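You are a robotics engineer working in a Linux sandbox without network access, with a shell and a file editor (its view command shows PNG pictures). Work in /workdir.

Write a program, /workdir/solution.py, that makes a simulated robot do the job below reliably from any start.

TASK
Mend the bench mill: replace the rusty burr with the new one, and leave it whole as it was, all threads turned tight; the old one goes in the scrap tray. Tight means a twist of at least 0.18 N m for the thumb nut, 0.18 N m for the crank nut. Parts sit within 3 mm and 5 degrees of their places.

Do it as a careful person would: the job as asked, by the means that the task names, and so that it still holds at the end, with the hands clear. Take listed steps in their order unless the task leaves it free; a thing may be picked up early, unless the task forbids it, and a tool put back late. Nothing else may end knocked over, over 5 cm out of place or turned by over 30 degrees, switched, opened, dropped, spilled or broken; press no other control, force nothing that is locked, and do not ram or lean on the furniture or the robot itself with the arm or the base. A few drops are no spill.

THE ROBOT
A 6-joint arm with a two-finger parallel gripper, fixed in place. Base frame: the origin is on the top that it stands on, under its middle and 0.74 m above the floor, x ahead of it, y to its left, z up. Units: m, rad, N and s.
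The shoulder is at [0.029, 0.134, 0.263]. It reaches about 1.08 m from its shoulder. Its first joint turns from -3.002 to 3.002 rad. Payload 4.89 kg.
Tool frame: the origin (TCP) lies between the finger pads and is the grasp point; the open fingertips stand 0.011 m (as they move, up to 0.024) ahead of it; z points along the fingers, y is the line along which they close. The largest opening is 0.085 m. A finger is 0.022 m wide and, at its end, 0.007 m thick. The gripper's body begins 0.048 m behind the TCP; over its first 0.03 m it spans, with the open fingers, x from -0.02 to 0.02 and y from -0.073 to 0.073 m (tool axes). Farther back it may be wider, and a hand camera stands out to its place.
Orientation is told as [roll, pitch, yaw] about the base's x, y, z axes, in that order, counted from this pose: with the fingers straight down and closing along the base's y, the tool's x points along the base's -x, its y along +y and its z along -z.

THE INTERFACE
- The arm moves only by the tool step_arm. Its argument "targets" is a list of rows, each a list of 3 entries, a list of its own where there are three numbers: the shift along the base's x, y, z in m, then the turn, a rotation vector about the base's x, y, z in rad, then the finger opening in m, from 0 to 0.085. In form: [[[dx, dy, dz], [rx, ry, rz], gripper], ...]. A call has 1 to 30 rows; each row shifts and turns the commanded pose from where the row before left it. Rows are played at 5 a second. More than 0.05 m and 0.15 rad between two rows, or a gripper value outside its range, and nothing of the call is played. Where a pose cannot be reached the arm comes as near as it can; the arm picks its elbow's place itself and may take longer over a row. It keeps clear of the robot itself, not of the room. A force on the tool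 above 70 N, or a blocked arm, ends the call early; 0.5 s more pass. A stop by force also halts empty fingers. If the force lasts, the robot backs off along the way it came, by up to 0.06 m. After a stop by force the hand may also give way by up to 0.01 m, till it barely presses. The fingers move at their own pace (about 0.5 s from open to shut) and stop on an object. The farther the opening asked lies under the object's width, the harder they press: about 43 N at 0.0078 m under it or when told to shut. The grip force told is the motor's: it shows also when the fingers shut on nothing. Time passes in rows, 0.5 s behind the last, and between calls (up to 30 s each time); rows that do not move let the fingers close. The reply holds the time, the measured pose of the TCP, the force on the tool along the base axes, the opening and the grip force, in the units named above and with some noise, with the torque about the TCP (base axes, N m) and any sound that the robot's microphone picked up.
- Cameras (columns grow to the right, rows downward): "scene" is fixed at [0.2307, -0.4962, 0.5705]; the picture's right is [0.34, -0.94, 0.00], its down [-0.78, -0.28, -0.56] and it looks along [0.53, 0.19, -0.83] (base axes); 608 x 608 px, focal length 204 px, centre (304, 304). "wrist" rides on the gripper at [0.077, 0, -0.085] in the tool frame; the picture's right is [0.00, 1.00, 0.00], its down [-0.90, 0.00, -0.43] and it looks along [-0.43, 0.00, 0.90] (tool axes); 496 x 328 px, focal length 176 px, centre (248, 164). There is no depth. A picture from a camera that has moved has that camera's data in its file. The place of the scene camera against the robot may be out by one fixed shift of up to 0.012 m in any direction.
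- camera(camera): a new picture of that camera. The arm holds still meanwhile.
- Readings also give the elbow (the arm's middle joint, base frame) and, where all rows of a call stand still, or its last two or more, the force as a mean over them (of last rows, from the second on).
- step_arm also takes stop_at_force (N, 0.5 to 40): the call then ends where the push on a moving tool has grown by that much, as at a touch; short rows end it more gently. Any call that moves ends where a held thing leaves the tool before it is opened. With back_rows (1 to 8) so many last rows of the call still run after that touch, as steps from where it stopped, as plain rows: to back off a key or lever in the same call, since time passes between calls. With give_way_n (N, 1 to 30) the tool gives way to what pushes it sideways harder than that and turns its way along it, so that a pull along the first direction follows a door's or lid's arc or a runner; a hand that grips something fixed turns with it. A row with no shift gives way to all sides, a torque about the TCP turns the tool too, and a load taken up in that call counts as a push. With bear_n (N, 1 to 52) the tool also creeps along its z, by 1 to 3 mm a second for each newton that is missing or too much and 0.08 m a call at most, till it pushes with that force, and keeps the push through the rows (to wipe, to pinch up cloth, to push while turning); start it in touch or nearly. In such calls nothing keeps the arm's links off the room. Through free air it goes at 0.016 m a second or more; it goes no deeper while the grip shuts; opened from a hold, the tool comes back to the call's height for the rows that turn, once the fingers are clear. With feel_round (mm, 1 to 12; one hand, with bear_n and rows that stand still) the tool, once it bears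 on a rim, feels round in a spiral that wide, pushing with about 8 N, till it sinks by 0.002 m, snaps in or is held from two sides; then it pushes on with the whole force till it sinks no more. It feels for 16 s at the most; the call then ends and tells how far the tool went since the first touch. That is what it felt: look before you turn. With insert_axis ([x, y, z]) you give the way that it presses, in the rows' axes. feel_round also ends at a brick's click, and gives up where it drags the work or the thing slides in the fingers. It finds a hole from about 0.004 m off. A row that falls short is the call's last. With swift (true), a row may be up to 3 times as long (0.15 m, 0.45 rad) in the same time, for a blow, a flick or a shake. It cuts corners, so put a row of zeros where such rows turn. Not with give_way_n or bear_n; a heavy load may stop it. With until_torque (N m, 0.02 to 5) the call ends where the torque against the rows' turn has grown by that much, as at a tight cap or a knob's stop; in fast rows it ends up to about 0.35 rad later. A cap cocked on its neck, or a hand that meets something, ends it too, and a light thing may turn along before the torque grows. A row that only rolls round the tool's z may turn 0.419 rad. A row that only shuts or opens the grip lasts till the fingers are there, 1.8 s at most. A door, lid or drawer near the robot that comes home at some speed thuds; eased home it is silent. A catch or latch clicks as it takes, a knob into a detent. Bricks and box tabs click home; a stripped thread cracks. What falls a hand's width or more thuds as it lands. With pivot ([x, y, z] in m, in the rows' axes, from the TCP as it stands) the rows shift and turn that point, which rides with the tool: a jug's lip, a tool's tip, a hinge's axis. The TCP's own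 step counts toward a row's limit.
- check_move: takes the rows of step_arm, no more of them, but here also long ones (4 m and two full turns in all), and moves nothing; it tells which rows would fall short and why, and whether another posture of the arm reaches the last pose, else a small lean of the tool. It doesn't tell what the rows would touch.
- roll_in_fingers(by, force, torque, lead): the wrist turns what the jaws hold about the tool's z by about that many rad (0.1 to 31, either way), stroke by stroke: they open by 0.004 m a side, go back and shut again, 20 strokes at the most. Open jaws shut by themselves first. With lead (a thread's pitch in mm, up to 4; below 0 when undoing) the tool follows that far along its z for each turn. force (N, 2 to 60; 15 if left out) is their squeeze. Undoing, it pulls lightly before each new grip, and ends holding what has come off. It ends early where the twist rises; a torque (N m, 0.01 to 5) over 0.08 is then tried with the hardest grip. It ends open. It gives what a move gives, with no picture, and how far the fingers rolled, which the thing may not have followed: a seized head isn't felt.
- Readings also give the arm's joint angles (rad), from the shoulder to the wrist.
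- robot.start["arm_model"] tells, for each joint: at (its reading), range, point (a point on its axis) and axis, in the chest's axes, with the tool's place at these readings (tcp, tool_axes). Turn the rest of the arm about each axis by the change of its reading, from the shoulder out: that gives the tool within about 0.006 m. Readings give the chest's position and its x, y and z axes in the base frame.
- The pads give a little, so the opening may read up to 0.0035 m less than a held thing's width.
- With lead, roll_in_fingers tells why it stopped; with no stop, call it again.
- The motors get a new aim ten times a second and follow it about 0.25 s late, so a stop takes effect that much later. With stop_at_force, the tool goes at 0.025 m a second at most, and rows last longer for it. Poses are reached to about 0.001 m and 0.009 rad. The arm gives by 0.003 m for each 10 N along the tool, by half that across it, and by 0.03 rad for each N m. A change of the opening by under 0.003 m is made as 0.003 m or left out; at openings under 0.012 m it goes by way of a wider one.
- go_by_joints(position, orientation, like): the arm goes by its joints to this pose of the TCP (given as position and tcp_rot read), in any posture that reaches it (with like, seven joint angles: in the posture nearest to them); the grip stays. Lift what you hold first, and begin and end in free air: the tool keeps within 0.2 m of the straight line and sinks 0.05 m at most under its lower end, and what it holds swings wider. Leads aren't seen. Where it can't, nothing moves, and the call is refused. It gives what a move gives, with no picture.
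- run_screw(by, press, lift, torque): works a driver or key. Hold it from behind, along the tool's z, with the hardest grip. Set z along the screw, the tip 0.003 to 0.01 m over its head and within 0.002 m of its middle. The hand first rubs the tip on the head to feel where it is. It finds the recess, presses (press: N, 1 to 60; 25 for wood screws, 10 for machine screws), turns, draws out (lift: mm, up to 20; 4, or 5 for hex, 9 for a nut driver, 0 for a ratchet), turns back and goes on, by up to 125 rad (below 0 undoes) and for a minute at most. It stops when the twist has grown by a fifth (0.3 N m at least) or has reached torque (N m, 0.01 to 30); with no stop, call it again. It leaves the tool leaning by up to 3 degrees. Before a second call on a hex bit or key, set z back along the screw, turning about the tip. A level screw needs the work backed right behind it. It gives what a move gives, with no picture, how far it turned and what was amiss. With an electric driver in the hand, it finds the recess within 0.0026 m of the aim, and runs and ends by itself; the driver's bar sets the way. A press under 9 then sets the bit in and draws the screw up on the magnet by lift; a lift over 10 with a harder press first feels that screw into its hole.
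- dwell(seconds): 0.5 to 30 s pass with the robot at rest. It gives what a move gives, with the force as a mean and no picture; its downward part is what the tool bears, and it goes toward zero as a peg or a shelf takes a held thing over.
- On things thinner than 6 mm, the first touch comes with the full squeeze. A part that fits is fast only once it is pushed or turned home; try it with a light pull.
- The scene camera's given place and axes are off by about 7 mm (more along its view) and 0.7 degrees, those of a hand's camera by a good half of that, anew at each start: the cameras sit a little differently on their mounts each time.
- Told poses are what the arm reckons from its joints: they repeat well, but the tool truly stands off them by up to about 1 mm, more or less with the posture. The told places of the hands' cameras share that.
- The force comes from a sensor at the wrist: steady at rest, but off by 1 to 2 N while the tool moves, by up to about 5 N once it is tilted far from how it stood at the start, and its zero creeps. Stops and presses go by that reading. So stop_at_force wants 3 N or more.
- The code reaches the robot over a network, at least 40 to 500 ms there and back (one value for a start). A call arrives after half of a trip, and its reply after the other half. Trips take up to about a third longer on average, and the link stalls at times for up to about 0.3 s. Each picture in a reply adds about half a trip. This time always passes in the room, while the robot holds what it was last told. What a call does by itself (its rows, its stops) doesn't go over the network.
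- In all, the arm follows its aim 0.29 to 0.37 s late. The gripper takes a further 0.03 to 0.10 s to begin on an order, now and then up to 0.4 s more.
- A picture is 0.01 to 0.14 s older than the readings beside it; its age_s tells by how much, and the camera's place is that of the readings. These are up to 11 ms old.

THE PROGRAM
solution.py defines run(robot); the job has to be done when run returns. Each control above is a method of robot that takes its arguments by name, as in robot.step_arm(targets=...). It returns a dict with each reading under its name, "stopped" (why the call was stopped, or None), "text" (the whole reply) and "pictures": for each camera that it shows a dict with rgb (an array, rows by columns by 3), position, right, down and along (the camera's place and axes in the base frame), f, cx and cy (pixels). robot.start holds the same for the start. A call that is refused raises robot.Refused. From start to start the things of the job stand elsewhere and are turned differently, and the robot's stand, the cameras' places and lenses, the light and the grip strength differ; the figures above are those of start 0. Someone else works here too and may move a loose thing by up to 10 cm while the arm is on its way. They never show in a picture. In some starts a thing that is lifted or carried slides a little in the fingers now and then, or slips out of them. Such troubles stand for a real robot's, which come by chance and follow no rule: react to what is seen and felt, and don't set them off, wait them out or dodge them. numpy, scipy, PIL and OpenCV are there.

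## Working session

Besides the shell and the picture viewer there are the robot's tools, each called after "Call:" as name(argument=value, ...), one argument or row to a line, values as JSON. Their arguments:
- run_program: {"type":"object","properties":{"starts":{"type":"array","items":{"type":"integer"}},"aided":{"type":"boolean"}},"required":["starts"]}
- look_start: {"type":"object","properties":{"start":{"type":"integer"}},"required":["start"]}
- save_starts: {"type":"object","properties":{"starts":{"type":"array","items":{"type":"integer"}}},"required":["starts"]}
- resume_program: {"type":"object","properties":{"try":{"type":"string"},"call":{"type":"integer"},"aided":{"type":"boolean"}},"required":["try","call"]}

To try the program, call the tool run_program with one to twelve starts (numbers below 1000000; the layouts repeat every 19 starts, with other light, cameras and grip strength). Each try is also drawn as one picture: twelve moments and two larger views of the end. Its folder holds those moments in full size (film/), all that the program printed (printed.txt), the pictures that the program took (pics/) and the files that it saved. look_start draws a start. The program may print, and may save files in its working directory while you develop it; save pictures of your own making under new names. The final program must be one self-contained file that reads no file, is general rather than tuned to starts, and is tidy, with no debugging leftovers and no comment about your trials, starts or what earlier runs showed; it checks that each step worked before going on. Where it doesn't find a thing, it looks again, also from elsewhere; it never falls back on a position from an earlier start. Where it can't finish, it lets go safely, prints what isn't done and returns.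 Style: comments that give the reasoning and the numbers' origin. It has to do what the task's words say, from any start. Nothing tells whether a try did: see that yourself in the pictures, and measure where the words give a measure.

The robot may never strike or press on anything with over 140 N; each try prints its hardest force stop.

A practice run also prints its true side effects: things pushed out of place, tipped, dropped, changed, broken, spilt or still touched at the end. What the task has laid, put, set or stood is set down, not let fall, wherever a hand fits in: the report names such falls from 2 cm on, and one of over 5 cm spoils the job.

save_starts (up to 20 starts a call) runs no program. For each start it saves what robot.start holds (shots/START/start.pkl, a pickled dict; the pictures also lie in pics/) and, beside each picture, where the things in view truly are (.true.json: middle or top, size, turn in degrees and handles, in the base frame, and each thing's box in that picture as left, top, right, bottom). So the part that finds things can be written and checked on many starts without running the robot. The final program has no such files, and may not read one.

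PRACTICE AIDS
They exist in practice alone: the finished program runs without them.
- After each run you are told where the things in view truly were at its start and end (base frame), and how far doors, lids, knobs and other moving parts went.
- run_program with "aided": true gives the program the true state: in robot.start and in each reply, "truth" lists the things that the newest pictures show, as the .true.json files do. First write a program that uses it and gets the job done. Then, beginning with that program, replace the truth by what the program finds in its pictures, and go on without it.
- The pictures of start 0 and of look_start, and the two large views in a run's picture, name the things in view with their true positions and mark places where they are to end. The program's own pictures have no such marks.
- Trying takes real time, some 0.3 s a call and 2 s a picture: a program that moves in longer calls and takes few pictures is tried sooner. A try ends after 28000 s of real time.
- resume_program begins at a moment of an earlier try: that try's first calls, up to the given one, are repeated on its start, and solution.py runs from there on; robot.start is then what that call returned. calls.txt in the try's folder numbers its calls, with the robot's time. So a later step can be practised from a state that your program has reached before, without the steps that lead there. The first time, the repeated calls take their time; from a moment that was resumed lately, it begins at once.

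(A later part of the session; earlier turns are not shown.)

```bash
cd /workdir; cat sol/20_vision*
```

```text
# ---------------------------------------------------------------- pictures

class View:
    """A picture, its camera, and maps of what its colours mean."""

    def __init__(self, picture, origin, axes, mount, covers):
        self.origin, self.axes = origin, axes
        self.focal = picture["f"]
        self.middle = np.array([picture["cx"], picture["cy"]]) - 0.5
        self.mount = mount      # the error of the camera's seat (shift, turn), shared by all views
        self.image = cv2.GaussianBlur(np.asarray(picture["rgb"], np.float32), (0, 0), 0.7)
        self.hidden = np.zeros(self.image.shape[:2], np.uint8)
        for body in covers:
            paint(self.hidden, self.project(body), 4)
        self.maps = colour_maps(self.image, self.hidden == 0)

    def camera(self, mount=None):
        mount = self.mount if mount is None else mount
        return self.origin + self.axes @ mount[:3], self.axes @ Rotation.from_rotvec(mount[3:]).as_matrix()

    def project(self, points, mount=None):
        origin, axes = self.camera(mount)
        local = (points - origin) @ axes
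        return self.middle + self.focal * local[..., :2] / np.maximum(local[..., 2:], 1e-3)

    def sample(self, layer, pixels, outside=0.0):
        pixels = np.clip(pixels, -9, 9999).astype(np.float32)
        return cv2.remap(layer, pixels[..., 0], pixels[..., 1], cv2.INTER_LINEAR, borderValue=outside)

    def plan(self, name, xs, ys, z):
        """A colour map as seen from straight above, true for things at height z."""
        points = lattice(xs, ys, [z]).reshape(len(xs), len(ys), 3)
        layer = self.sample(self.maps[name.removeprefix("not ")], self.project(points))
        return 1 - layer if name.startswith("not ") else layer


def paint(mask, pixels, margin):
    hull = cv2.convexHull(np.clip(pixels, -3000, 3000).round().astype(np.int32))
    cv2.fillConvexPoly(mask, hull, 1)
    cv2.polylines(mask, [hull], True, 1, 2 * margin)


def colour_maps(image, clear):
    """Colours are taken as log ratios against the green table top, the largest thing in view.

    That cancels exposure and colour cast. The limits lie midway between the materials.
    """
    logs = np.log(image + 4)
    red, green, blue = np.moveaxis(logs, -1, 0)
    likely = clear & (green > red - 0.07) & (green > blue + 0.08) & (green > np.log(80))
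    if likely.sum() > 200:
        logs = logs - np.median(logs[likely], axis=0)
    red, green, blue = np.moveaxis(logs, -1, 0)
    light, warm, yellow = logs.mean(-1), red - green, green - blue
    greenness = 0.35 * yellow - 0.65 * warm
    # The top has soft shadows but no sharp edges, so edges fence it off from pale things.
    # An edge may lie in the hue alone, whose steps are about a fifth of those in brightness.
    slope = np.maximum(np.hypot(*np.gradient(cv2.GaussianBlur(light, (0, 0), 0.8))),
                       5 * np.hypot(*np.gradient(cv2.GaussianBlur(greenness, (0, 0), 1.5))))
    top = clear & (greenness > -0.052) & (yellow > -0.13) & (yellow < 0.22) & (light > -1.3)
    labels, count = ndimage.label(ndimage.binary_opening(top & (slope < 0.045)))
    sizes = np.bincount(labels.ravel(), minlength=2)[1:]
    table = ndimage.binary_dilation(labels == 1 + sizes.argmax(), mask=top).astype(np.float32)
    # Bare steel is grey against the table right beside it, which is greener in the shade.
    nearby = cv2.GaussianBlur(greenness * table, (0, 0), 10) / (cv2.GaussianBlur(table, (0, 0), 10) + 1e-3)
    grey = ramp(nearby - greenness, 0.015, 0.055)
    white = ramp(-greenness, 0.02, 0.04) * ramp(light, -0.7, -0.4) * ramp(-abs(warm), -0.25, -0.18)
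    # Where polished metal mirrors a lamp, its colour is washed out.
    glare = (1 - table) * ramp(image[..., :2].min(-1), 225, 245) * ramp(light, 0.05, 0.12)
    plain = (1 - table) * ramp(-abs(warm - 0.06), -0.2, -0.14) * ramp(-abs(yellow + 0.1), -0.25, -0.15)
    maps = {
        "table": table,
        "grey": grey,
        "green": 1 - grey,
        "white": white,
        "clean table": table * (1 - white),
        "pale": plain * ramp(light, -0.6, -0.25),
        "dark": plain * ramp(-light, 0.05, 0.35),
        "blue": ramp(-yellow, 0.15, 0.28) * ramp(-warm, -0.04, 0.04),
        "copper": ramp(warm, 0.08, 0.18) * ramp(yellow, -0.03, 0.1),
        "red": ramp(warm, 0.3, 0.45) * ramp(-yellow, -0.22, -0.1),
        "brass": np.maximum(ramp(yellow, 0.15, 0.3) * ramp(-warm, -0.6, -0.45), glare),
    }
    return {name: layer * clear for name, layer in maps.items()}


# ---------------------------------------------------------------- finding and measuring

def search(view, marks, centre, reach, yaws, step, count=3):
    """The poses near a place where the picture best shows a thing's coloured marks.

    Each group of marks scores the share that has its colour; all groups have to fit.
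    """
    pad = int(max(np.hypot(*points[:, :2].T).max() for _, points in marks) / step) + 2
    size = 2 * int(reach / step) + 1
    ticks = (np.arange(size + 2 * pad) - size // 2 - pad) * step
    layers = [view.plan(name, centre[0] + ticks, centre[1] + ticks, points[:, 2].mean()) for name, points in marks]
    best, best_yaw = np.zeros((size, size), np.float32), np.zeros((size, size))
    for yaw in yaws:
        score = np.ones_like(best)
        for layer, (_, points) in zip(layers, marks):
            cells = np.round(placed(points, (0, 0, yaw))[:, :2] / step).astype(int) + pad
            score *= sum(layer[i:i + size, j:j + size] for i, j in cells) / len(cells)
        best_yaw[score > best] = yaw
        best = np.maximum(best, score)
    found, apart = [], int(0.02 / step)
    smooth = cv2.GaussianBlur(best, (0, 0), 1)
    for _ in range(count):
        i, j = np.unravel_index(smooth.argmax(), smooth.shape)
        pose = np.array([centre[0] + ticks[i + pad], centre[1] + ticks[j + pad], best_yaw[i, j]])
        found.append((best[i, j] ** (1 / len(marks)), pose))
        smooth[max(i - apart, 0):i + apart + 1, max(j - apart, 0):j + apart + 1] = -1
    return found


def search_all(views, marks, centre, yaws):
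    """The best score and pose that any of these pictures gives on the whole table."""
    return max((search(view, marks, centre, 0.6, yaws, 0.005, 1)[0] for view in views), key=lambda found: found[0])


class Solid:
    """A prism from `foot` to `rim`. The `edge` to measure is its "outline", "top" rim, "flank", a "hole" or None."""

    def __init__(self, rim, foot, normals, edge, axis=UP):
        self.rim, self.foot, self.normals, self.edge, self.axis = rim, foot, normals, edge, axis
        self.corners = np.vstack([rim, foot])
        self.top = self.corners[:, 2].max()

    def moved(self, shift, turn=Rotation.identity(), measured=True):
        return Solid(turn.apply(self.rim) + shift, turn.apply(self.foot) + shift, turn.apply(self.normals),
                     self.edge if measured else None, turn.apply(self.axis))

    def covers(self, point):
        return np.all(np.sum((point[:2] - self.rim[:, :2]) * self.normals[:, :2], 1) <= 0)


def disc(radius, bottom, top, edge=None, u=0.0, v=0.0):
    count = max(24, int(radius * 2000))
    return Solid(circle(radius, top, u, v, count), circle(radius, bottom, u, v, count), circle(1, 0, count=count), edge)


def block(half_u, half_v, bottom, top, edge=None, v=0.0):
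    outline, normals = [], []
    for normal in ([1, 0, 0], [-1, 0, 0], [0, 1, 0], [0, -1, 0]):
        along = np.abs(normal)[[1, 0, 2]] * [half_u, half_v, 0]
        for share in np.linspace(-0.98, 0.98, int(along.sum() / 0.002)):
            outline.append(np.multiply(normal, [half_u, half_v, 0]) + share * along + [0, v, 0])
            normals.append(normal)
    return Solid(outline + top * UP, outline + bottom * UP, np.array(normals, float), edge)


def visible_edges(view, solids, pose):
    """Edge points of a model (solids listed from its top down) that this view shows."""
    covered = view.hidden.copy()
    eye, axis = view.camera()[0], placed(solids[0].axis, (0, 0, pose[2]))
    sight = eye - placed(solids[0].rim[0], pose)
    end_on = sight @ axis / np.linalg.norm(sight)
    order = 1 if end_on > 0 else -1     # a tipped thing may show its underside
    # A hole shows only from its end; a flank has its own part behind it unless it is seen from the side.
    plain = {"outline": True, "top": True, "hole": abs(end_on) > 0.45, "flank": abs(end_on) < 0.7}
    for index, solid in list(enumerate(solids))[::order]:
        if plain.get(solid.edge):
            near, far = (solid.rim, solid.foot)[::order]
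            normals = placed(solid.normals, (0, 0, pose[2]))
            facing = (np.sum((eye - placed(near, pose)) * normals, 1) > 0) & (solid.edge in ("outline", "flank"))
            model = np.where(facing[:, None], far, near)
            points = placed(model, pose)
            pixels = view.project(points)
            shown = view.sample(covered.astype(np.float32), pixels[None], 1.0)[0] == 0
            shown &= np.all((pixels > 5) & (pixels < 2 * view.middle - 5), axis=1)
            along = view.project(points + 1e-4 * np.cross(axis, normals)) - pixels
            across = along[:, ::-1] * [1, -1] / (np.linalg.norm(along, axis=1, keepdims=True) + 1e-9)
            across *= np.sign(np.sum(across * (view.project(points + 1e-4 * normals) - pixels), 1))[:, None]
            if shown.any():
                yield index, model[shown], pixels[shown], across[shown]
        if solid.edge != "hole":
            paint(covered, view.project(placed(solid.corners, pose)), 2)


def nearest_edges(view, pixels, across, reach):
    """Where, within `reach` px across the model's edge, the colour changes most, and how much."""
    steps = np.arange(-reach - 1, reach + 1.01, 0.5)
    profile = view.sample(view.image, pixels[:, None] + steps[:, None] * across[:, None])
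    change = np.linalg.norm(profile[:, 2:] - profile[:, :-2], axis=2)
    steps = steps[2:-2]
    before, here, after = change[:, :-2], change[:, 1:-1], change[:, 2:]
    peaks = here * (here >= before) * (here >= after)
    pick = np.arange(len(pixels)), np.argmax(np.sqrt(peaks) * np.exp(-0.5 * (steps / reach) ** 2), axis=1)
    bend = np.minimum(before[pick] - 2 * here[pick] + after[pick], -1e-6)
    offset = steps[pick[1]] + np.clip(0.25 * (before[pick] - after[pick]) / bend, -0.25, 0.25)
    return pixels + offset[:, None] * across, ramp(peaks[pick], 4, 20)


def fit(views, solids, pose, reaches=(5, 3, 2, 1.5), calibrate=False):
    """Lay a model's edges on the pictures' edges. Gives the pose and the share that agrees.

    Blur moves an edge toward its dark or light side, so each solid may swell by a part of a pixel.
    With `calibrate`, views from all round also give the error of the camera's seat.
    """
    mount = views[0].mount
    state = np.concatenate([pose, mount, np.zeros(len(solids))])
    # How far each unknown may be off beforehand; the seat's figures are those stated for the camera.
    seat = [0.004] * 3 + [0.007] * 3 if calibrate else [1e-7] * 6
    spread = np.array([0.05, 0.05, 0.3] + seat + [0.3] * len(solids))
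    prior = state.copy()
    for reach in reaches:
        matches = [(view, index, points, across, *nearest_edges(view, pixels, across, reach))
                   for view in views for index, points, pixels, across in visible_edges(view, solids, state[:3])]
        if sum(len(match[2]) for match in matches) < 12:
            return np.array(pose), 0.0
        strength = np.concatenate([match[5] for match in matches])

        def misses(x):
            return np.concatenate([np.sum((view.project(placed(points, x), x[3:9]) - seen) * across, 1) + x[9 + index]
                                   for view, index, points, across, seen, _ in matches])

        miss = misses(state)
        slopes = np.column_stack([(misses(state + nudge) - miss) * 1e3 for nudge in np.diag(spread * 1e-3)])
        change = np.zeros(len(state))
        for scale in np.geomspace(reach, reach / 4, 5):
            weight = strength / (1 + ((miss + slopes @ change) / scale) ** 2) ** 2
            change = -np.linalg.solve(slopes.T * weight @ slopes + np.eye(len(state)),
                                      slopes.T * weight @ miss + (state - prior) / spread)
        state += change * spread
        if calibrate:
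            mount[:] = state[3:9]
    return state[:3], float(np.mean((abs(misses(state)) < 0.8) & (strength > 0.1)))


def best_fit(views, solids, guesses, reaches):
    """A fit can settle on the wrong edges, so it is started from several guesses."""
    return max((fit(views, solids, guess, reaches) for guess in guesses), key=lambda found: found[1])


def around(pose, radius):
    return pose + np.vstack([np.zeros(3), circle(radius, 0, count=6)])
```

```bash
cd /workdir; cat sol/25_models*; cat sol/30_arm*
```

```text
# ---------------------------------------------------------------- the things
# Sizes are those of the mill's parts, as measured with the calibrated hand camera.

WIDE = 0.085            # the largest opening
STUD = 0.072            # the two studs stand this far along u from the spindle
KNOB = 0.085            # and the crank's knob this far along v

BODY = [block(0.0897, 0.0537, 0.068, 0.076, "top"), block(0.1037, 0.0655, 0.0, 0.01, "outline")]
POSTS = [disc(0.006, 0.076, 0.178)] + [disc(0.006, 0.076, 0.116, u=u) for u in (-STUD, STUD)]

# Each part stands on z = 0 with its axis at u = v = 0.
THUMB_NUT, CRANK_NUT = ([disc(bore, 0.016, 0.016, "hole"), disc(0.0125, 0.0057, 0.016, "outline"),
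                         disc(0.0075, 0.0, 0.0057, "flank"), disc(bore, 0.0, 0.0, "hole")] for bore in (0.003, 0.004))
CRANK = [disc(0.012, 0.008, 0.037, v=KNOB), disc(0.004, 0.012, 0.012, "hole"), disc(0.011, 0.0, 0.012, "outline"),
         block(0.0068, 0.042, 0.0, 0.006, "outline", v=0.045)]
HOPPER = [disc(0.01, 0.036, 0.05), block(0.034, 0.004, 0.036, 0.042), disc(0.0345, 0.042, 0.042, "hole"),
          disc(0.0383, 0.03, 0.042), block(0.088, 0.0298, 0.0, 0.006, "outline")]
TRAY = block(0.067, 0.052, 0.0, 0.004)      # its floor
CUP = disc(0.033, 0.0, 0.04)
BURR = [disc(0.02, 0.022, 0.022, "hole"), disc(0.0249, 0.0, 0.022, "top")]

# Marks are (colour, points); a search looks for all of them together.
DECK_MARKS = [("pale", lattice(np.linspace(-0.08, 0.08, 5), [-0.046, 0.046], [0.076]))]
BARE_MARKS = [("table", np.vstack([lattice([-0.13, 0.13], [-0.04, 0, 0.04], [0]),
                                   lattice([-0.07, 0, 0.07], [-0.09, 0.09], [0])]))]
HOPPER_MARKS = [("copper", circle(0.03, 0.04)), ("dark", lattice([-0.08, -0.05, 0.05, 0.08], [-0.02, 0.02], [0.006]))]
CRANK_MARKS = [("blue", lattice([0], np.arange(0.025, 0.07, 0.005), [0.006])),
               ("copper", circle(0.004, 0.032, v=KNOB, count=4))]
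BURR_MARKS = [("grey", circle(0.0222, 0.022, count=24)), ("green", circle(0.011, 0.022, count=8)),
              ("green", circle(0.033, 0.022)), ("table", circle(0.045, 0.01))]
RUST_MARKS = [("copper", circle(0.0222, 0.022, count=24)), ("table", circle(0.045, 0.01))]
CUP_MARKS = [("white", np.vstack([circle(0.024, 0.038), circle(0.012, 0.038, count=8)])),
             ("clean table", circle(0.046, 0.038))]
TRAY_MARKS = [("red", lattice(np.linspace(-0.062, 0.062, 6), np.linspace(-0.047, 0.047, 5), [0.018]))]
TRAY_FLOOR = lattice(np.linspace(-0.05, 0.05, 35), np.linspace(-0.035, 0.035, 25), [0.012])
TRAY_YAWS = np.radians(np.arange(0, 180, 10))


def nut_marks(colour):
    return [(colour, circle(0.008, 0.012, count=8)), ("not " + colour, circle(0.022, 0.01))]


def raised(solids, z):
    return [solid.moved(z * UP) for solid in solids]


def finger_tip(opening):
    """From the TCP to the fingers' ends, which swing forward as they shut."""
    return np.interp(opening, [0.026, 0.05, 0.076, 0.085], [0.0237, 0.0208, 0.0142, 0.0107])


class Part:
    """A part of the mill. It is on the "mill", in the "hand", on the "table", in the "tray" or "lost".

    It is modelled either as standing, with the grip that its seat needs, or as a stray that has been dropped.
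    """

    def __init__(self, name, solids, marks, seat, width, above, handle, lean=0.0, facing=None, tilts=(), hinge=0.0,
                 stroke=None, start=None):
        self.name = name
        self.upright = solids, marks, above, lean       # the TCP's height over its foot when gripped; the hand's lean
        self.seat = np.array(seat, float)       # its foot's place in the mill's frame
        self.width = width                      # across the jaws
        self.handle = np.array(handle, float)   # a round place by which a stray can be gripped from any side
        self.facing = facing                    # the tool's yaw against its own; None if it is round
        self.tilts = np.radians([0, *tilts])    # the ways in which it can come to rest
        self.hinge = hinge                      # the direction, from u, in which it tips
        self.stroke = stroke                    # a nut: how far the hand has room to turn it at a time
        self.start = start                      # a nut: its foot's height where the thread begins
        self.where = "mill"
        self.pose = None                        # where it lies, or was last seen
        self.slipped = False                    # whether it fell from the hand when it was last lost
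        self.turn = 0.0                         # the tool's yaw against its own in the present grip
        self.mill = None                        # the mill's pose as measured from over the seat
        self.home = None                        # its pose in that frame, as the gripping hand saw it
        self.stand()

    long = property(lambda self: self.facing is not None)
    on_side = property(lambda self: 0 < abs(self.tilt) < 3)
    shut = property(lambda self: self.least - 0.006)    # well under its width, for the full squeeze

    def stand(self):
        self.stray, self.tilt, self.prop = False, 0.0, 0.0
        self.solids, self.marks, self.above, self.lean = self.upright
        self.open = min(self.width + 0.015, WIDE)
        self.least, self.most = self.width - 0.004, self.width + 0.004      # the jaws may read 3.5 mm off
        self.aside = 0.005      # times the lean's sine: how far the TCP stands off, for the pads to meet it

    def lie(self, tilt=0.0, prop=0.0):
        """Model it as a stray, tipped so far or propped up so high, with its origin on the floor under its handle."""
        self.stand()
        self.stray, self.tilt, self.prop = True, tilt, prop
        turn = Rotation.from_rotvec(tilt * np.append(heading(self.hinge + np.pi / 2), 0))
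        handle = turn.apply(self.handle)
        shift = np.append(-handle[:2], prop - min(turn.apply(solid.corners)[:, 2].min() for solid in self.solids))
        self.solids, self.handle_height = [solid.moved(shift, turn) for solid in self.solids], handle[2] + shift[2]
        if self.long:       # a round part's marks are those of a blob, which suits any tilt
            self.marks = [(colour, turn.apply(points) + shift) for colour, points in self.marks]
            self.open = min(self.open + 0.014, WIDE)    # room for the knob end to end
        self.least, self.most = self.width / 2, self.open - 0.003
        # The fingertips go 12 mm past the handle, or to 3 mm over the floor.
        self.above = max(self.handle_height - 0.012, 0.003) + finger_tip(self.width)
        self.aside = finger_tip(self.width) - 0.005

    def axis_pose(self):
        """The pose of an upright part's axis."""
        return np.append(placed(-self.handle[:2] * self.stray, self.pose), self.pose[2])

    def rest(self):
        """It lies on the table. Unless it was upright, how it lies has to be seen anew."""
        self.where, self.pose = "lost" if self.tilt or self.prop else "table", self.axis_pose()
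        self.stand()


@cache
def hand_shape(opening):
    """Points that fill the hand's convex pieces in the tool frame: two fingers, palm, side box, camera, wrist."""
    tip, half = finger_tip(opening), opening / 2
    stations = [-0.08, tip - 0.05, tip - 0.02]      # the fingers grow stouter from 20 mm behind their ends
    sections = [0.02, 0.02, 0.012], [0.01, half - 0.004, half], [0.07, half + 0.032, half + 0.009]
    finger = []
    for z in span(-0.08, tip):
        side, inner, outer = (np.interp(z, stations, section) for section in sections)
        finger.append(lattice(span(-side, side), span(inner, outer), [z]))
    return [np.vstack(finger), np.vstack(finger) * [1, -1, 1],
            lattice(span(-0.02, 0.025), span(-0.04, 0.04), [-0.048, -0.08]),
            lattice(span(-0.055, -0.035), span(-0.025, 0.025), [-0.083, -0.12]),
            lattice(span(0.05, 0.1), span(-0.025, 0.025), [-0.083, -0.115]),
            np.vstack([circle(0.04 if z > -0.17 else 0.062, z, count=32) for z in span(-0.09, -0.27, 0.02)])]


def attitude(yaw, lean):
    """The tool's turn from fingers-down: leaning its body toward `yaw`, the camera uppermost."""
    return Rotation.from_euler("xyz", [0, lean, yaw])


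def from_tool(points, position, turn):
    return turn.apply(points * [-1, 1, -1]) + position


class Bench:
    """Where the table top is bare, and how high things on it may stand.

    Space through which any picture shows the top is empty; all else counts as filled.
    It is carved in 10 mm columns, and kept in finer cells for the sake of the things whose shape is known.
    """
    CELL = 0.0025

    def __init__(self, far_views, near_views, centre):
        ticks, levels = np.arange(-0.7, 0.7, 4 * self.CELL), np.arange(0, 0.3, 0.015)
        self.corner = centre + ticks[0] - 1.5 * self.CELL
        space = lattice(centre[0] + ticks, centre[1] + ticks, levels).reshape(len(ticks), len(ticks), -1, 3)
        self.places = space[::2, ::2, 0, :2].reshape(-1, 2)     # those to try for putting things down

        def carve(views):
            empty = np.zeros(space.shape[:3], bool)
            for view in views:
                pixels = view.project(space).reshape(len(ticks), -1, 2)
                table, tray = (view.sample(view.maps[name], pixels).reshape(empty.shape) > 0.9 for name in ("table", "red"))
                empty |= table | tray & (levels > 0.025)
            return empty.repeat(4, 0).repeat(4, 1)

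        empty = carve(near_views)
        self.bare = empty[..., 0].copy()        # a far view may also see in under what overhangs
        empty |= carve(far_views)
        self.inside = np.zeros(self.bare.shape, np.uint8)
        paint(self.inside, cv2.boxPoints(cv2.minAreaRect(cv2.findNonZero(empty[..., 0].astype(np.uint8)))), 1)
        self.to_edge = self.depth(self.inside)
        self.fixed = (np.where(empty.any(2), levels[empty.argmax(2)], 0.3) * (self.to_edge > 0.015)).astype(np.float32)

    def depth(self, region):
        """How far each cell lies within a region."""
        return cv2.distanceTransform(region.astype(np.uint8), cv2.DIST_L2, 5) * self.CELL

    def cells(self, points):
        index = np.round((points[..., :2] - self.corner) / self.CELL).astype(int)
        return tuple(np.moveaxis(np.clip(index, 0, len(self.bare) - 1), -1, 0))

    def is_open(self, place):
        """Whether a place is on the table and not under something tall."""
        return self.inside[self.cells(place)] and self.fixed[self.cells(place)] < 0.05

    def overhung(self, places):
        """How far places lie within 0.14 m of something tall, which may lean out beyond its mapped heights."""
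        return np.maximum(0.14 - self.depth(self.fixed < 0.1)[self.cells(places)], 0)

    def footprint(self, solid, pose):
        mask = np.zeros(self.bare.shape, np.uint8)
        paint(mask, ((placed(solid.corners, pose)[:, :2] - self.corner) / self.CELL)[:, ::-1], 0)
        return mask > 0

    def forget(self, solid, pose):
        """Take a known thing, and the fringe that it hid, out of the fixed heights."""
        self.fixed[self.depth(~self.footprint(solid, pose)) < 0.03] = 0

    def heights(self, things, margin):
        """The fixed heights with these (solids, pose) added, all widened by a margin."""
        heights = self.fixed.copy()
        for solids, pose in things:
            for solid in solids:
                heights[self.footprint(solid, pose) & (heights < solid.top)] = solid.top
        radius = int(round(margin / self.CELL))
        return cv2.dilate(heights, cv2.getStructuringElement(cv2.MORPH_ELLIPSE, (2 * radius + 1,) * 2))

# ---------------------------------------------------------------- the arm

WRIST = 0.242           # from the TCP back to the wrist's cross joint, by the arm model
CRUISE = 0.31           # the TCP passes over everything on the table at this height


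class Arm:
    """Rows shift the commanded pose, so that is tracked here; a stop sets it to the measured one."""

    def __init__(self, robot):
        self.robot, self.now = robot, robot.start
        self.grip = min(WIDE, self.now["width"])
        self.pivot = np.array(self.now["arm_model"]["point"][0][:2])
        # The camera is rigid on the hand. Placing it by the TCP's reading keeps sight and touch in one frame.
        picture = self.now["pictures"]["wrist"]
        axes = Rotation.from_matrix(np.array([picture["right"], picture["down"], picture["along"]]).T)
        self.eye = self.rotation.inv().apply(picture["position"] - self.position), self.rotation.inv() * axes
        self.mount = np.zeros(6)
        self.resync()

    position = property(lambda self: np.array(self.now["position"], float))
    rotation = property(lambda self: Rotation.from_euler("xyz", self.now["tcp_rot"]))
    force = property(lambda self: np.array(self.now["contact_force"], float))
    twist = property(lambda self: self.now["moment"][2])
    width = property(lambda self: self.now["width"])

    def resync(self):
        self.aim, self.turn = self.position, self.rotation
        joints, (_, self.lean, yaw) = self.now["joint angles"], self.now["tcp_rot"]
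        wound = joints[0] - joints[-1]      # tells how many times round the yaw is
        self.yaw = wound + wrap(yaw - wound)

    def swing(self, place, yaw=0.0, lean=0.0):
        """The first joint's angle for a tool pose; the wrist runs 0.134 to the left of that joint."""
        x, y = np.moveaxis(place[..., :2] + WRIST * np.sin(lean) * heading(yaw) - self.pivot, -1, 0)
        return np.arctan2(y, x) - np.arcsin(0.134 / np.maximum(np.hypot(x, y), 0.134))

    def wrist_underside(self, position, yaw, lean):
        """Points under the two wrist joints, which lie 0.1 nearer the base and come low as the tool leans."""
        back, left = attitude(yaw, lean).apply(UP), np.append(heading(self.swing(position, yaw, lean) + np.pi / 2), 0)
        inward = np.cross(back, left)
        joint = position + WRIST * back + 0.1 * inward / np.linalg.norm(inward)
        points = joint + placed(lattice(span(-0.19, 0.06), span(-0.055, 0.055), [-0.06]), (0, 0, np.arctan2(*left[1::-1])))
        return points[np.linalg.norm(points[:, :2] - self.pivot, axis=1) > 0.2]     # nearer in stands the robot itself

    def wound(self, yaw, place, period=2 * np.pi):
        """Of the yaws that serve alike, the one nearest the middle of the last joint's range."""
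        middle = self.swing(place)
        return middle + wrap(yaw - middle, period)

    def play(self, rows, **options):
        """Play rows of (shift, turn, opening). True if a touch or the like ended them early."""
        steps = np.array([np.concatenate(row[:2]) for row in rows])
        # The robot rounds each row to 0.1 mm; rounding the running sum keeps that from adding up.
        steps = np.diff(np.cumsum(steps, 0).round(4), axis=0, prepend=0).round(4)
        targets = [[step[:3].tolist(), step[3:].tolist(), round(float(row[2]), 4)] for step, row in zip(steps, rows)]
        for first in range(0, len(targets), 30):
            batch = targets[first:first + 30]
            self.now = self.robot.step_arm(targets=batch, **options)
            self.grip = batch[-1][2]
            if self.now["stopped"] or "bear_n" in options:
                self.resync()
                return bool(self.now["stopped"])
            for shift, turn, _ in batch:
                self.aim, self.turn = self.aim + shift, Rotation.from_rotvec(turn) * self.turn
                self.yaw += turn[2]
        return False

    def line(self, start, end, pace, spin=0.135):
        """Rows from one (position, yaw, lean) to another, within a row's limits of 0.05 m and 0.15 rad."""
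        shift = end[0] - start[0]
        count = int(np.ceil(max(np.linalg.norm(shift) / pace, np.hypot(end[1] - start[1], end[2] - start[2]) / spin, 1)))
        turns = [attitude(*angles) for angles in np.linspace(start[1:], end[1:], count + 1)]
        return [(shift / count, (after * before.inv()).as_rotvec(), self.grip) for before, after in zip(turns, turns[1:])]

    def move(self, *stations, pace=0.045, **options):
        """Go through (position, yaw, lean) stations in straight lines."""
        here = (self.aim, self.yaw, self.lean)
        rows = []
        for station in stations:
            rows += self.line(here, station, pace)
            here = station
        # A stop leaves the commanded pose a little askew; the first row takes that out.
        askew = attitude(self.yaw, self.lean) * self.turn.inv()
        rows[0] = (rows[0][0], (Rotation.from_rotvec(rows[0][1]) * askew).as_rotvec(), self.grip)
        if askew.magnitude() > 0.012:
            rows[:1] = [(rows[0][0] / 2, rows[0][1] / 2, self.grip)] * 2
        if self.play(rows, **options):
            return True
        self.yaw, self.lean = here[1:]
        return False

    def to_height(self, z, **options):
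        return self.move((np.append(self.aim[:2], z), self.yaw, self.lean), **options)

    def feel_to(self, z, force=4):
        """Go up or down until something pushes back. True if it did."""
        return self.to_height(z, pace=0.003, stop_at_force=force)

    def roll(self, angle, grip, pace=0.4):
        """Rows that only roll the upright tool; such rows may turn 0.419 rad."""
        count = int(np.ceil(abs(angle) / pace))
        return [(STILL, UP * angle / count, grip) for _ in range(count)]

    def jaws(self, opening):
        self.play([(STILL, STILL, opening)])

    def reaches(self, position, yaw, lean):
        """Whether the arm gets there, by way of a point high above, without meeting itself."""
        above = np.append(position[:2], max(CRUISE, position[2]))
        rows = self.line((self.aim, self.yaw, self.lean), (above, yaw, lean), 1.0, 1.0) + [(position - above, STILL, self.grip)]
        return "would fall short" not in self.robot.check_move(targets=[[a.tolist(), b.tolist(), c] for a, b, c in rows])

    def look(self):
        """A picture from the hand, with the hand itself masked out."""
        hand = [from_tool(piece, self.position, self.rotation) for piece in hand_shape(round(self.width, 3))[:3]]
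        return View(self.robot.camera(camera="wrist")["pictures"]["wrist"], self.position + self.rotation.apply(self.eye[0]),
                    (self.rotation * self.eye[1]).as_matrix(), self.mount, hand)
```

```bash
cd /workdir; sed -n 1,440p sol/40_job.py
```

```text
# ---------------------------------------------------------------- the job

SURVEY = 0.45           # from this height a picture takes in a whole table
HOVER = 0.25            # the fingertips clear the crank's knob (0.191) by 35 mm
REACH = 0.78            # so far out from its first joint the arm still gets up to SURVEY
LEAN = 0.63             # the spindle stands 80 mm over the burr, so only a leaning palm gets past it
PITCH = 0.00125         # of all three threads
PADS = 15000            # N/m: how far the pads and the wrist give beyond what the TCP's reading shows
TIGHT = 0.3             # N m: 0.18 is asked; the rest covers the wrist sensor's error of about 0.03


def relative(pose, frame):
    """A pose as seen from another."""
    return np.append(placed(pose[:2] - frame[:2], (0, 0, -frame[2])), wrap(pose[2] - frame[2]))


def gap(a, b):
    """How far a point 70 mm out on a thing moves between two poses, at the most."""
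    return np.linalg.norm(a[:2] - b[:2]) + 0.07 * abs(wrap(a[2] - b[2]))


class Job:
    def __init__(self, robot):
        self.arm = Arm(robot)
        # The fingertips reach 24 mm past the TCP; `above` keeps them 2 to 3 mm over a part's foot.
        # A nut can rest on its head's and neck's edges, on its head's side, or upside down.
        nut = dict(width=0.025, above=0.0265, tilts=(50, 90, 180), handle=(0, 0, 0.011))
        self.crank_nut = Part("crank nut", CRANK_NUT, nut_marks("dark"), (0, 0, 0.166), stroke=1.5 * np.pi,
                              start=0.1733, **nut)
        self.crank = Part("crank", CRANK, CRANK_MARKS, (0, 0, 0.154), 0.023, 0.0265, (0, KNOB, 0.023),
                          facing=-np.pi / 2, tilts=(86, -86))
        # Beside the hopper's bowl the fingers have room for a quarter turn.
        self.thumb_nuts = [Part("thumb nut", THUMB_NUT, nut_marks("brass"), (u, 0, 0.104), stroke=np.pi / 2,
                                start=0.1103, **nut) for u in (STUD, -STUD)]
        # On its side the hopper rests on its rim and its plate's long edge.
        self.hopper = Part("hopper", HOPPER, HOPPER_MARKS, (0, 0, 0.098), 0.076, 0.049, (0, 0, 0.036),
                           facing=0.0, tilts=(74, -74), hinge=np.pi / 2)
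        burr = dict(seat=(0, 0, 0.076), width=0.05, above=0.032, handle=(0, 0, 0.018), lean=LEAN)
        self.old_burr = Part("rusty burr", BURR, RUST_MARKS, **burr)
        self.new_burr = Part("new burr", BURR, BURR_MARKS, **burr)
        self.new_burr.where = "lost"
        self.stack = [self.crank_nut, self.crank, *self.thumb_nuts, self.hopper]
        self.parts = self.stack + [self.old_burr, self.new_burr]
        self.mill = self.bench = self.tray = self.burr_yaw = None
        self.crowded = False    # whether something tall stands within the shoulder's sweep
        self.blocked = []       # places and tool yaws at which the hand met something on its way down
        self.swept = self.arm.swing(self.arm.position)      # the farthest that the first joint has turned right

    # ------------------------------------------------------------ what stands where

    def held(self):
        return next((part for part in self.parts if part.where == "hand"), None)

    def mill_solids(self, measured=()):
        """The mill as it stands now. Its body's edges are measured, and those of the parts named."""
        solids = POSTS + BODY
        for part in self.parts:
            if part.where == "mill":
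                solids = [solid.moved(part.seat, measured=part in measured) for solid in part.solids] + solids
        return sorted(solids, key=lambda solid: -solid.top)

    def mill_marks(self):
        marks = list(DECK_MARKS)
        for part in (self.hopper, self.crank):
            if part.where == "mill":
                marks += [(colour, points + part.seat) for colour, points in part.marks]
        return marks if len(marks) > 1 else marks + BARE_MARKS

    def heights(self, margin, mill=True, but=None):
        things = [(part.solids, part.pose) for part in self.parts if part.where == "table" and part is not but]
        return self.bench.heights(things + [(self.mill_solids(), self.mill)] * mill, margin)

    def floor_at(self, place):
        """The height of what a thing at this place would lie on; the mill's narrow foot does not count."""
        tops = [solid.top for solid in self.mill_solids() if solid is not BODY[1] and solid.covers(relative(place, self.mill))]
        return max(tops, default=TRAY.top * TRAY.covers(relative(place, self.tray)))

    def headroom(self, heights, position, yaw, lean, opening):
        """How far the hand could sink from this pose before it meets something."""
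        points = from_tool(np.vstack(hand_shape(opening)), position, attitude(yaw, lean))
        return np.min(points[:, 2] - heights[self.bench.cells(points)])

    def overswing(self, place, yaw=0.0, lean=0.0):
        """How much farther the first joint turns for this pose than the thumb nuts need anyway.

        The shoulder sticks out to the arm's left and sweeps the table behind it as the arm turns right.
        Reaching out past the mill tips the upper arm forward, which counts like 1 rad of turn for each m.
        """
        arm = self.arm
        needed = min(arm.swing(placed(nut.seat, self.mill)) for nut in self.thumb_nuts)
        beyond = np.linalg.norm(place[..., :2] - arm.pivot, axis=-1) - np.linalg.norm(self.mill[:2] - arm.pivot)
        return self.crowded * np.maximum(needed - arm.swing(place, yaw, lean) + np.maximum(beyond, 0), 0)

    # ------------------------------------------------------------ getting about

    def lose(self, part, how):
        part.slipped = part.where == "hand"
        part.where, part.pose = "lost", np.append(self.arm.position[:2], self.arm.yaw - part.turn)
        part.stand()
        raise Trouble(f"the {part.name} {how}")

    def balk(self, why):
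        self.blocked.append((self.arm.aim[:2], self.arm.yaw))
        raise Trouble(why)

    def check_hold(self):
        part = self.held()
        if part and self.arm.width < part.least - 0.001:
            self.lose(part, "slipped out of the fingers")

    def go(self, *stations):
        # Where the shoulder sweeps new ground it goes slowly, so that a brush does not become a knock.
        swing = self.arm.swing(*stations[-1])
        stopped = self.arm.move(*stations, pace=0.012 if swing < self.swept - 0.01 else 0.045)
        self.swept = min(self.swept, swing)
        self.check_hold()
        if stopped or np.linalg.norm(self.arm.position - stations[-1][0]) > 0.005:
            self.arm.resync()
            raise Trouble("the arm did not get to where it was sent")

    def go_height(self, z):
        self.go((np.append(self.arm.aim[:2], z), self.arm.yaw, self.arm.lean))

    def feel_to(self, z, force=4):
        touched = self.arm.feel_to(z, force)
        self.check_hold()
        return touched

    def clear_level(self, start, end):
        """The TCP's height that passes 15 mm over everything between two (x, y, yaw, lean)."""
        if not self.bench:
            return 0.0
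        heights, part, level = self.heights(0.02), self.held(), 0.0
        for x, y, yaw, lean in np.linspace(start, end, 30):
            level = max(level, -self.headroom(heights, np.array([x, y, 0]), yaw, lean, WIDE))
            for solid in part.solids if part else ():
                under = heights[self.bench.cells(placed(solid.corners, (x, y, yaw - part.turn)))]
                level = max(level, under.max() + part.above)
        return level + 0.015

    def travel(self, place, z, yaw, lean=0.0):
        """Up, across and down."""
        arm = self.arm
        level = max(self.clear_level((*arm.aim[:2], arm.yaw, arm.lean), (*place[:2], yaw, lean)),
                    min(max(z, arm.aim[2]), CRUISE))
        stations = [(np.append(arm.aim[:2], max(arm.aim[2], level)), arm.yaw, arm.lean),
                    (np.append(place[:2], max(z, level)), yaw, lean), (np.append(place[:2], z), yaw, lean)]
        wary = z < level - 0.005 and self.bench and self.bench.overhung(place)
        # The arm lags its aim, so a station is repeated to keep it from cutting that corner.
        self.go(*[station for station in stations[:2 if wary else 3] for _ in range(2)])
        if wary and self.feel_to(z, 5):
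            self.balk("the hand met something on its way down")

    def look_at(self, place, z, side=0.0):
        """A picture of a place, taken from its left as the arm sees it, or from so much farther round."""
        bearing = np.arctan2(*(place[:2] - self.arm.pivot)[::-1]) + np.pi / 2 + side
        out = place[:2] + 0.3 * z * heading(bearing) - self.arm.pivot
        stand = self.arm.pivot + out * min(1, REACH / np.linalg.norm(out))
        if not self.held():
            self.arm.grip = WIDE
        self.travel(stand, z, self.arm.wound(bearing + np.pi, stand))
        return self.arm.look()

    def lookouts(self, place):
        """Pictures of a place from ever more sides, each with how far round it to search."""
        for z, side, reach in ((0.3, 0, 0.16), (0.3, -1.3, 0.16), (SURVEY, 0, 0.5), (SURVEY, -1.3, 0.5), (SURVEY, 1.3, 0.5)):
            try:
                yield self.look_at(place, z, side), reach
            except Trouble:
                self.check_hold()

    # ------------------------------------------------------------ looking

    def spot_mill(self, view, near, reach):
        for score, pose in search(view, self.mill_marks(), near, reach, np.radians(np.arange(0, 360, 5)), 0.004):
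            if self.mill is not None and self.crank.where != "mill":        # then both ends look alike
                pose[2] = self.mill[2] + wrap(pose[2] - self.mill[2], np.pi)
            pose, agreement = fit([view], self.mill_solids([self.hopper]), pose)
            if score > 0.55 and agreement > 0.5:
                return pose
        return None

    def survey(self):
        """Find the mill, calibrate the hand camera on it, and map the table round it."""
        arm, views = self.arm, []
        arm.grip = WIDE
        for bearing in (0.0, -0.7, 0.7, -1.4, 1.4):
            stand = arm.pivot + 0.52 * heading(bearing)
            self.travel(stand, SURVEY, bearing)
            views.append(arm.look())
            self.mill = self.spot_mill(views[-1], stand, 0.55)
            if self.mill is not None:
                break
        else:
            raise Trouble("the mill is nowhere to be seen")
        # A look back from 45 degrees farther round shows what slopes away behind tall things.
        stand = placed(self.mill[:2] - arm.pivot, (*arm.pivot, np.pi / 4))
        self.travel(stand, SURVEY, arm.wound(np.arctan2(*(self.mill[:2] - stand)[::-1]), stand))
        views.append(arm.look())
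        first = arm.wound(self.mill[2], self.mill, np.pi / 2) - 0.75 * np.pi
        self.travel(self.mill, SURVEY, first)
        close = [arm.look()]
        pose = self.spot_mill(close[0], self.mill, 0.15)
        if pose is None:
            raise Trouble("the mill is not where it seemed to be")
        self.travel(pose, HOVER, first)
        for quarter in range(4):
            if quarter:
                arm.play(arm.roll(np.pi / 2, WIDE) + [(STILL, STILL, WIDE)])
            close.append(arm.look())
        arm.mount[:] = 0
        # An error of the camera's seat can put two opposite views 20 px apart.
        self.mill, agreement = fit(close, self.mill_solids([self.hopper]), pose, np.geomspace(20, 1.2, 13), True)
        if agreement < 0.7:
            raise Trouble("the pictures of the mill do not agree")
        bench = Bench(views, close, self.mill[:2])
        views += close
        bench.forget(BODY[1], self.mill)
        self.tray = search_all(views, TRAY_MARKS, self.mill, TRAY_YAWS)[1]
        # The white cup's wall mirrors the green top; only its mouth stands out.
        score, pose = search_all(views, CUP_MARKS, self.mill, [0])
        if score > 0.85:
            bench.fixed = bench.heights([([CUP], pose)], 0.0)
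        self.bench = bench
        self.crowded = bench.fixed[bench.cells(lattice([0.24, 0.29], span(-0.2, 0.1), [0])[:, :2] + arm.pivot)].max() > 0.1
        # A true burr is a ring in the same place from every side.
        self.new_burr.pose = self.mill.copy()
        rings = [found for view in views for found in search(view, BURR_MARKS, self.mill, 0.6, [0], 0.002, 1)]
        rings = [(score, pose) for score, pose in rings if score > 0.75]
        if rings:
            self.new_burr.pose = max(rings, key=lambda ring: sum(s for s, p in rings if gap(p, ring[1]) < 0.015))[1]
            self.new_burr.where = "table"
            bench.forget(BURR[1], self.new_burr.pose)

    def sightings(self, part, view, near, reach, level):
        """Scores and poses where a picture has the colours of a part at that level, and nothing else is known to be."""
        half = 90 if part is self.hopper else 180       # its ends look alike, so it keeps the nearer yaw
        yaws = part.pose[2] + np.radians(np.arange(-half, half, 5)) if part.long else [0]
        others = [other for other in self.parts if other.where == "table" and other is not part]
        marks = [(colour, points + level * UP) for colour, points in part.marks]
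        return [(score, pose) for score, pose in search(view, marks, near, reach, yaws, 0.002, 10)
                if score > 0.65 and self.bench.is_open(pose) and self.floor_at(pose) < level + 0.005
                and all(np.linalg.norm(pose[:2] - other.pose[:2]) > 0.015 for other in others)]

    def spot(self, part, view):
        """The pose of a part that stands upright on the table near where it was last seen, or None."""
        for _, pose in self.sightings(part, view, part.pose, 0.15, 0.0)[:3]:
            pose, agreement = best_fit([view], part.solids, around(pose, 0.003), (4, 3, 2, 1.5))
            if agreement > 0.72:
                return pose
        return None

    def circle_over(self, place, z):
        """Pictures of a place from three sides; none if the hand cannot get there."""
        arm, views = self.arm, []
        yaws = arm.swing(place) + np.radians([-120, 0, 120])
        z = max(z, self.clear_level((*place[:2], yaws[0], 0), (*place[:2], yaws[-1], 0)))
        try:
            for yaw in yaws if arm.reaches(np.append(place[:2], z), yaws[1], 0.0) else ():
                self.travel(place, z, yaw)
                views.append(arm.look())
        except Trouble:     # other places are still worth a look
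            return []
        return views

    def examine(self, part, place):
        """An (agreement, tilt, prop, pose) for each way that a stray may lie at a place."""
        floor, readings = self.floor_at(place), []
        views = self.circle_over(place, floor + 3 * part.above)

        def colours(tilt, level):
            part.lie(tilt)
            return [pose for view in views for _, pose in self.sightings(part, view, place, 0.04, level)[:1]]

        for tilt in part.tilts:
            found = colours(tilt, floor)
            if found and not part.long:
                # A blob's errors cancel over the three sides, but it does not tell which way a nut points.
                found = [np.mean(found, 0) + turn * UP for turn in np.radians(np.arange(0, 360 if part.on_side else 1, 30))]
            if found:
                guesses = np.vstack([around(pose, 0.002) for pose in found])
                pose, agreement = best_fit(views, raised(part.solids, floor), guesses, (5, 3, 2, 1.5))
                if abs(self.floor_at(pose) - floor) < 0.005:
                    readings.append((agreement, tilt, 0.0, pose))
        # Leaning on something, it fits no model; but at its true height its colours lie in one place from all sides.
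        # A long part may lie across the mill; a nut's colours could be taken for the mill's own.
        for level in np.arange(floor, 0.15 if part.long else 0.04, 0.008):
            found = colours(0.0, level)
            spread = np.ptp(found, axis=0)[:2].max() if len(found) == 3 else np.inf
            if spread < 0.025:      # this ranks as a poor fit; of like heights, the lower gives the safer grip
                pose = np.append(np.mean(found, 0)[:2], np.median(found, 0)[2])
                readings.append((0.6 - spread - 0.1 * (level - floor), 0.0, max(level - self.floor_at(pose), 0), pose))
        part.stand()
        return readings

    def candidates(self, part):
        """Places where a stray may lie, each once: on the table, aslant, or on the deck, hopper plate or bowl."""
        tried = []
        for view, reach in self.lookouts(part.pose.copy()):
            found = []
            for tilt in part.tilts if part.long else [0.0]:
                part.lie(tilt)
                found += self.sightings(part, view, part.pose, reach, 0.0)
                for level in (0.04, 0.076, 0.104, 0.14):
                    found += [(score, pose) for score, pose in self.sightings(part, view, self.mill, 0.2, level)
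                              if part.long or self.floor_at(pose) > level - 0.005]
            part.stand()
            count = len(tried)
            for _, place in sorted(found, key=lambda sighting: -sighting[0]):
                if len(tried) < count + 3 and all(np.linalg.norm(place[:2] - old[:2]) > 0.02 for old in tried):
                    tried.append(place)
                    yield place

    def find(self, part):
        """Set a stray part's pose and tilt. False if no way of lying fits well, as when it leans on something."""
        readings, sure = [], []
        part.stand()
        for place in self.candidates(part):
            readings += self.examine(part, place)
            # Upright is the one reading that lets the job go on, so it needs the most proof.
            sure = [reading for reading in readings if reading[0] > (0.62 if reading[1] else 0.75)]
            if sure:
                break
        agreement, tilt, prop, pose = max(sure or readings, key=lambda reading: reading[0], default=(0, 0, 0, None))
        over_post = part.mill is not None and np.linalg.norm(part.pose[:2] - placed(part.seat, self.mill)[:2]) < 0.015
        if sure or agreement > 0.55 and not (over_post and part.slipped):
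            part.pose = pose
            part.lie(tilt, prop)
            return bool(sure)
        if over_post:
            part.where = "mill"
            raise Trouble(f"the {part.name} lies nowhere loose, so it has dropped onto its post")
        raise Trouble(f"the {part.name} is nowhere to be seen")

    def find_mill(self):
        for view, reach in self.lookouts(self.mill.copy()):
            pose = self.spot_mill(view, self.mill, reach)
            if pose is not None:
                self.mill = pose
                return
        raise Trouble("the mill is nowhere to be seen")

    def find_tray(self):
        for view, reach in self.lookouts(self.tray.copy()):
            score, pose = search(view, TRAY_MARKS, self.tray, reach, TRAY_YAWS, 0.004, 1)[0]
            if score > 0.75:
                self.tray = pose
                return view
        raise Trouble("the scrap tray is nowhere to be seen")

    def scrap_in_tray(self):
        """The rusty ring covers an eighth of the tray's floor or more, however it lies."""
        view = self.find_tray()
        rust = view.maps["copper"] * (1 - view.maps["red"])
        return np.mean(view.sample(rust, view.project(placed(TRAY_FLOOR, self.tray))[None]) > 0.5) > 0.05

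    def see_between_fingers(self, part, guess, foot):
        """A part's pose as the gripping hand sees it."""
        pose, agreement = best_fit([self.arm.look()], raised(part.solids, foot), around(guess, 0.003), (7, 5, 3, 2, 1.5))
        if agreement < 0.45 or np.linalg.norm(pose[:2] - guess[:2]) > 0.007:
            raise Trouble(f"the {part.name} is not between the fingers as it should be")
        if not part.long:
            pose[2] = guess[2]
        return pose

    # ------------------------------------------------------------ choosing grips and places

    def grip_point(self, part, place, yaw, foot=0.0):
        return np.append(place[:2] + part.aside * np.sin(part.lean) * heading(yaw), foot + part.above)

    def clearance(self, part, heights, place, yaw, foot=0.0):
        """The open hand's headroom at a part there."""
        return self.headroom(heights, self.grip_point(part, place, yaw, foot), yaw, part.lean, part.open)

    def cramped(self, part, heights, place, yaw):
        """Whether this is a nut that leaves the fingers no room to turn and grip it crosswise."""
        turns = (np.pi / 4, np.pi / 2) if part.stroke and not (part.tilt or part.lean) else ()
        return any(self.clearance(part, heights, place, yaw + turn) < -0.008 for turn in turns)

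    def choose_grip(self, part, pose, foot=0.0, mill=True):
        """The tool's yaw for a grip: clear of other things, and with the least swing of the shoulder.

        A stray may be taken from any side, by an upright or a leaning hand; the part keeps that lean.
        The map errs on the high side, so as a last resort the hand may go by feel into what it shows as filled.
        """
        arm, options = self.arm, []
        if part.long and not part.stray:
            yaws = [arm.wound(pose[2] + part.facing + half, pose) for half in (0, np.pi)]
        else:       # the last joint turns 175 degrees each way, and a nut's crosswise grip takes 90 of them
            yaws = arm.swing(pose) + np.radians(np.arange(-160, 61 if part.stroke and not part.stray else 161, 10))
        across = pose[2] + part.hinge * part.on_side        # the firm grip on what lies on its side, and on the hopper
        maps = {margin: self.heights(margin, mill, but=part) for margin in (0.03, 0.02, 0.01, 0.005, 0.0)}
        blocked = np.array([yaw for place, yaw in self.blocked if np.linalg.norm(place - pose[:2]) < 0.03])
        for lean in (0.0, LEAN / 2, -LEAN / 2, LEAN) if part.stray else (part.lean,):
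            part.lean = lean
            for yaw in yaws:
                point = self.grip_point(part, pose, yaw, foot)
                if lean and not self.wrist_clear(maps[0.0], point, yaw, lean):
                    continue
                cost = (self.overswing(pose, yaw, lean) + 0.02 * abs(yaw - arm.yaw) + 0.2 * abs(lean)
                        + 0.5 * (part.on_side or part is self.hopper) * abs(np.sin(yaw - across))
                        + np.sum(np.cos(yaw - blocked) ** 2))
                for margin, heights in maps.items():
                    overlap = -min(self.clearance(part, heights, pose, yaw, foot) + 0.002, 0)
                    tight = not part.stray and self.cramped(part, heights, pose, yaw) or not self.wrist_clear(heights, point, yaw, lean)
                    if overlap < 0.04:
                        options.append((cost + 50 * overlap + 0.5 * tight - 5 * margin, yaw, lean))
        for yaw, lean in dict.fromkeys(option[1:] for option in sorted(options)):
            part.lean = lean
            if arm.reaches(self.grip_point(part, pose, yaw, foot), yaw, lean):
                return yaw
        raise Trouble(f"the hand has no room at the {part.name}")

    def wrist_clear(self, heights, position, yaw, lean):
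        points = self.arm.wrist_underside(position, yaw, lean)
        return np.all(points[:, 2] > heights[self.bench.cells(points)])

    def tipping_poses(self, part, pose, heights):
        """Two tool poses, to grip a tipped part and to set it down up to a quarter turn nearer upright, or None.

        The hand leans by 50 degrees to one side and 40 to the other, where its camera comes near the table.
        """
        arm, height = self.arm, part.handle_height
        turn = min(abs(part.tilt), np.pi / 2)
        leans = 0.55 * turn, -0.45 * turn
        # The fingertips end just past the handle, shifted so that their lower corner clears the table.
        past = height / 4
        corner = height - past * np.cos(leans[0]) - 0.011 * np.sin(leans[0])
        offset = [min(corner - 0.0015, 0) / np.sin(leans[0]), 0, finger_tip(part.width) - past]
        yaws = [pose[2] + part.hinge + np.pi * (part.tilt < 0)] if part.on_side else np.radians(np.arange(0, 360, 15))
        yaws = [arm.wound(yaw, pose) for yaw in yaws]
        for yaw in sorted(yaws, key=lambda yaw: max(self.overswing(pose, yaw, lean) for lean in leans)):
            poses = [(np.append(pose[:2], z) + attitude(yaw, lean).apply(offset), yaw, lean)
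                     for z, lean in zip((height, max(height, 0.013)), leans)]
            if (all(self.wrist_clear(heights, *end) and self.headroom(heights, *end, part.open) > -0.004 for end in poses)
                    and all(arm.reaches(*end) for end in poses)):
                return poses
        return None
```

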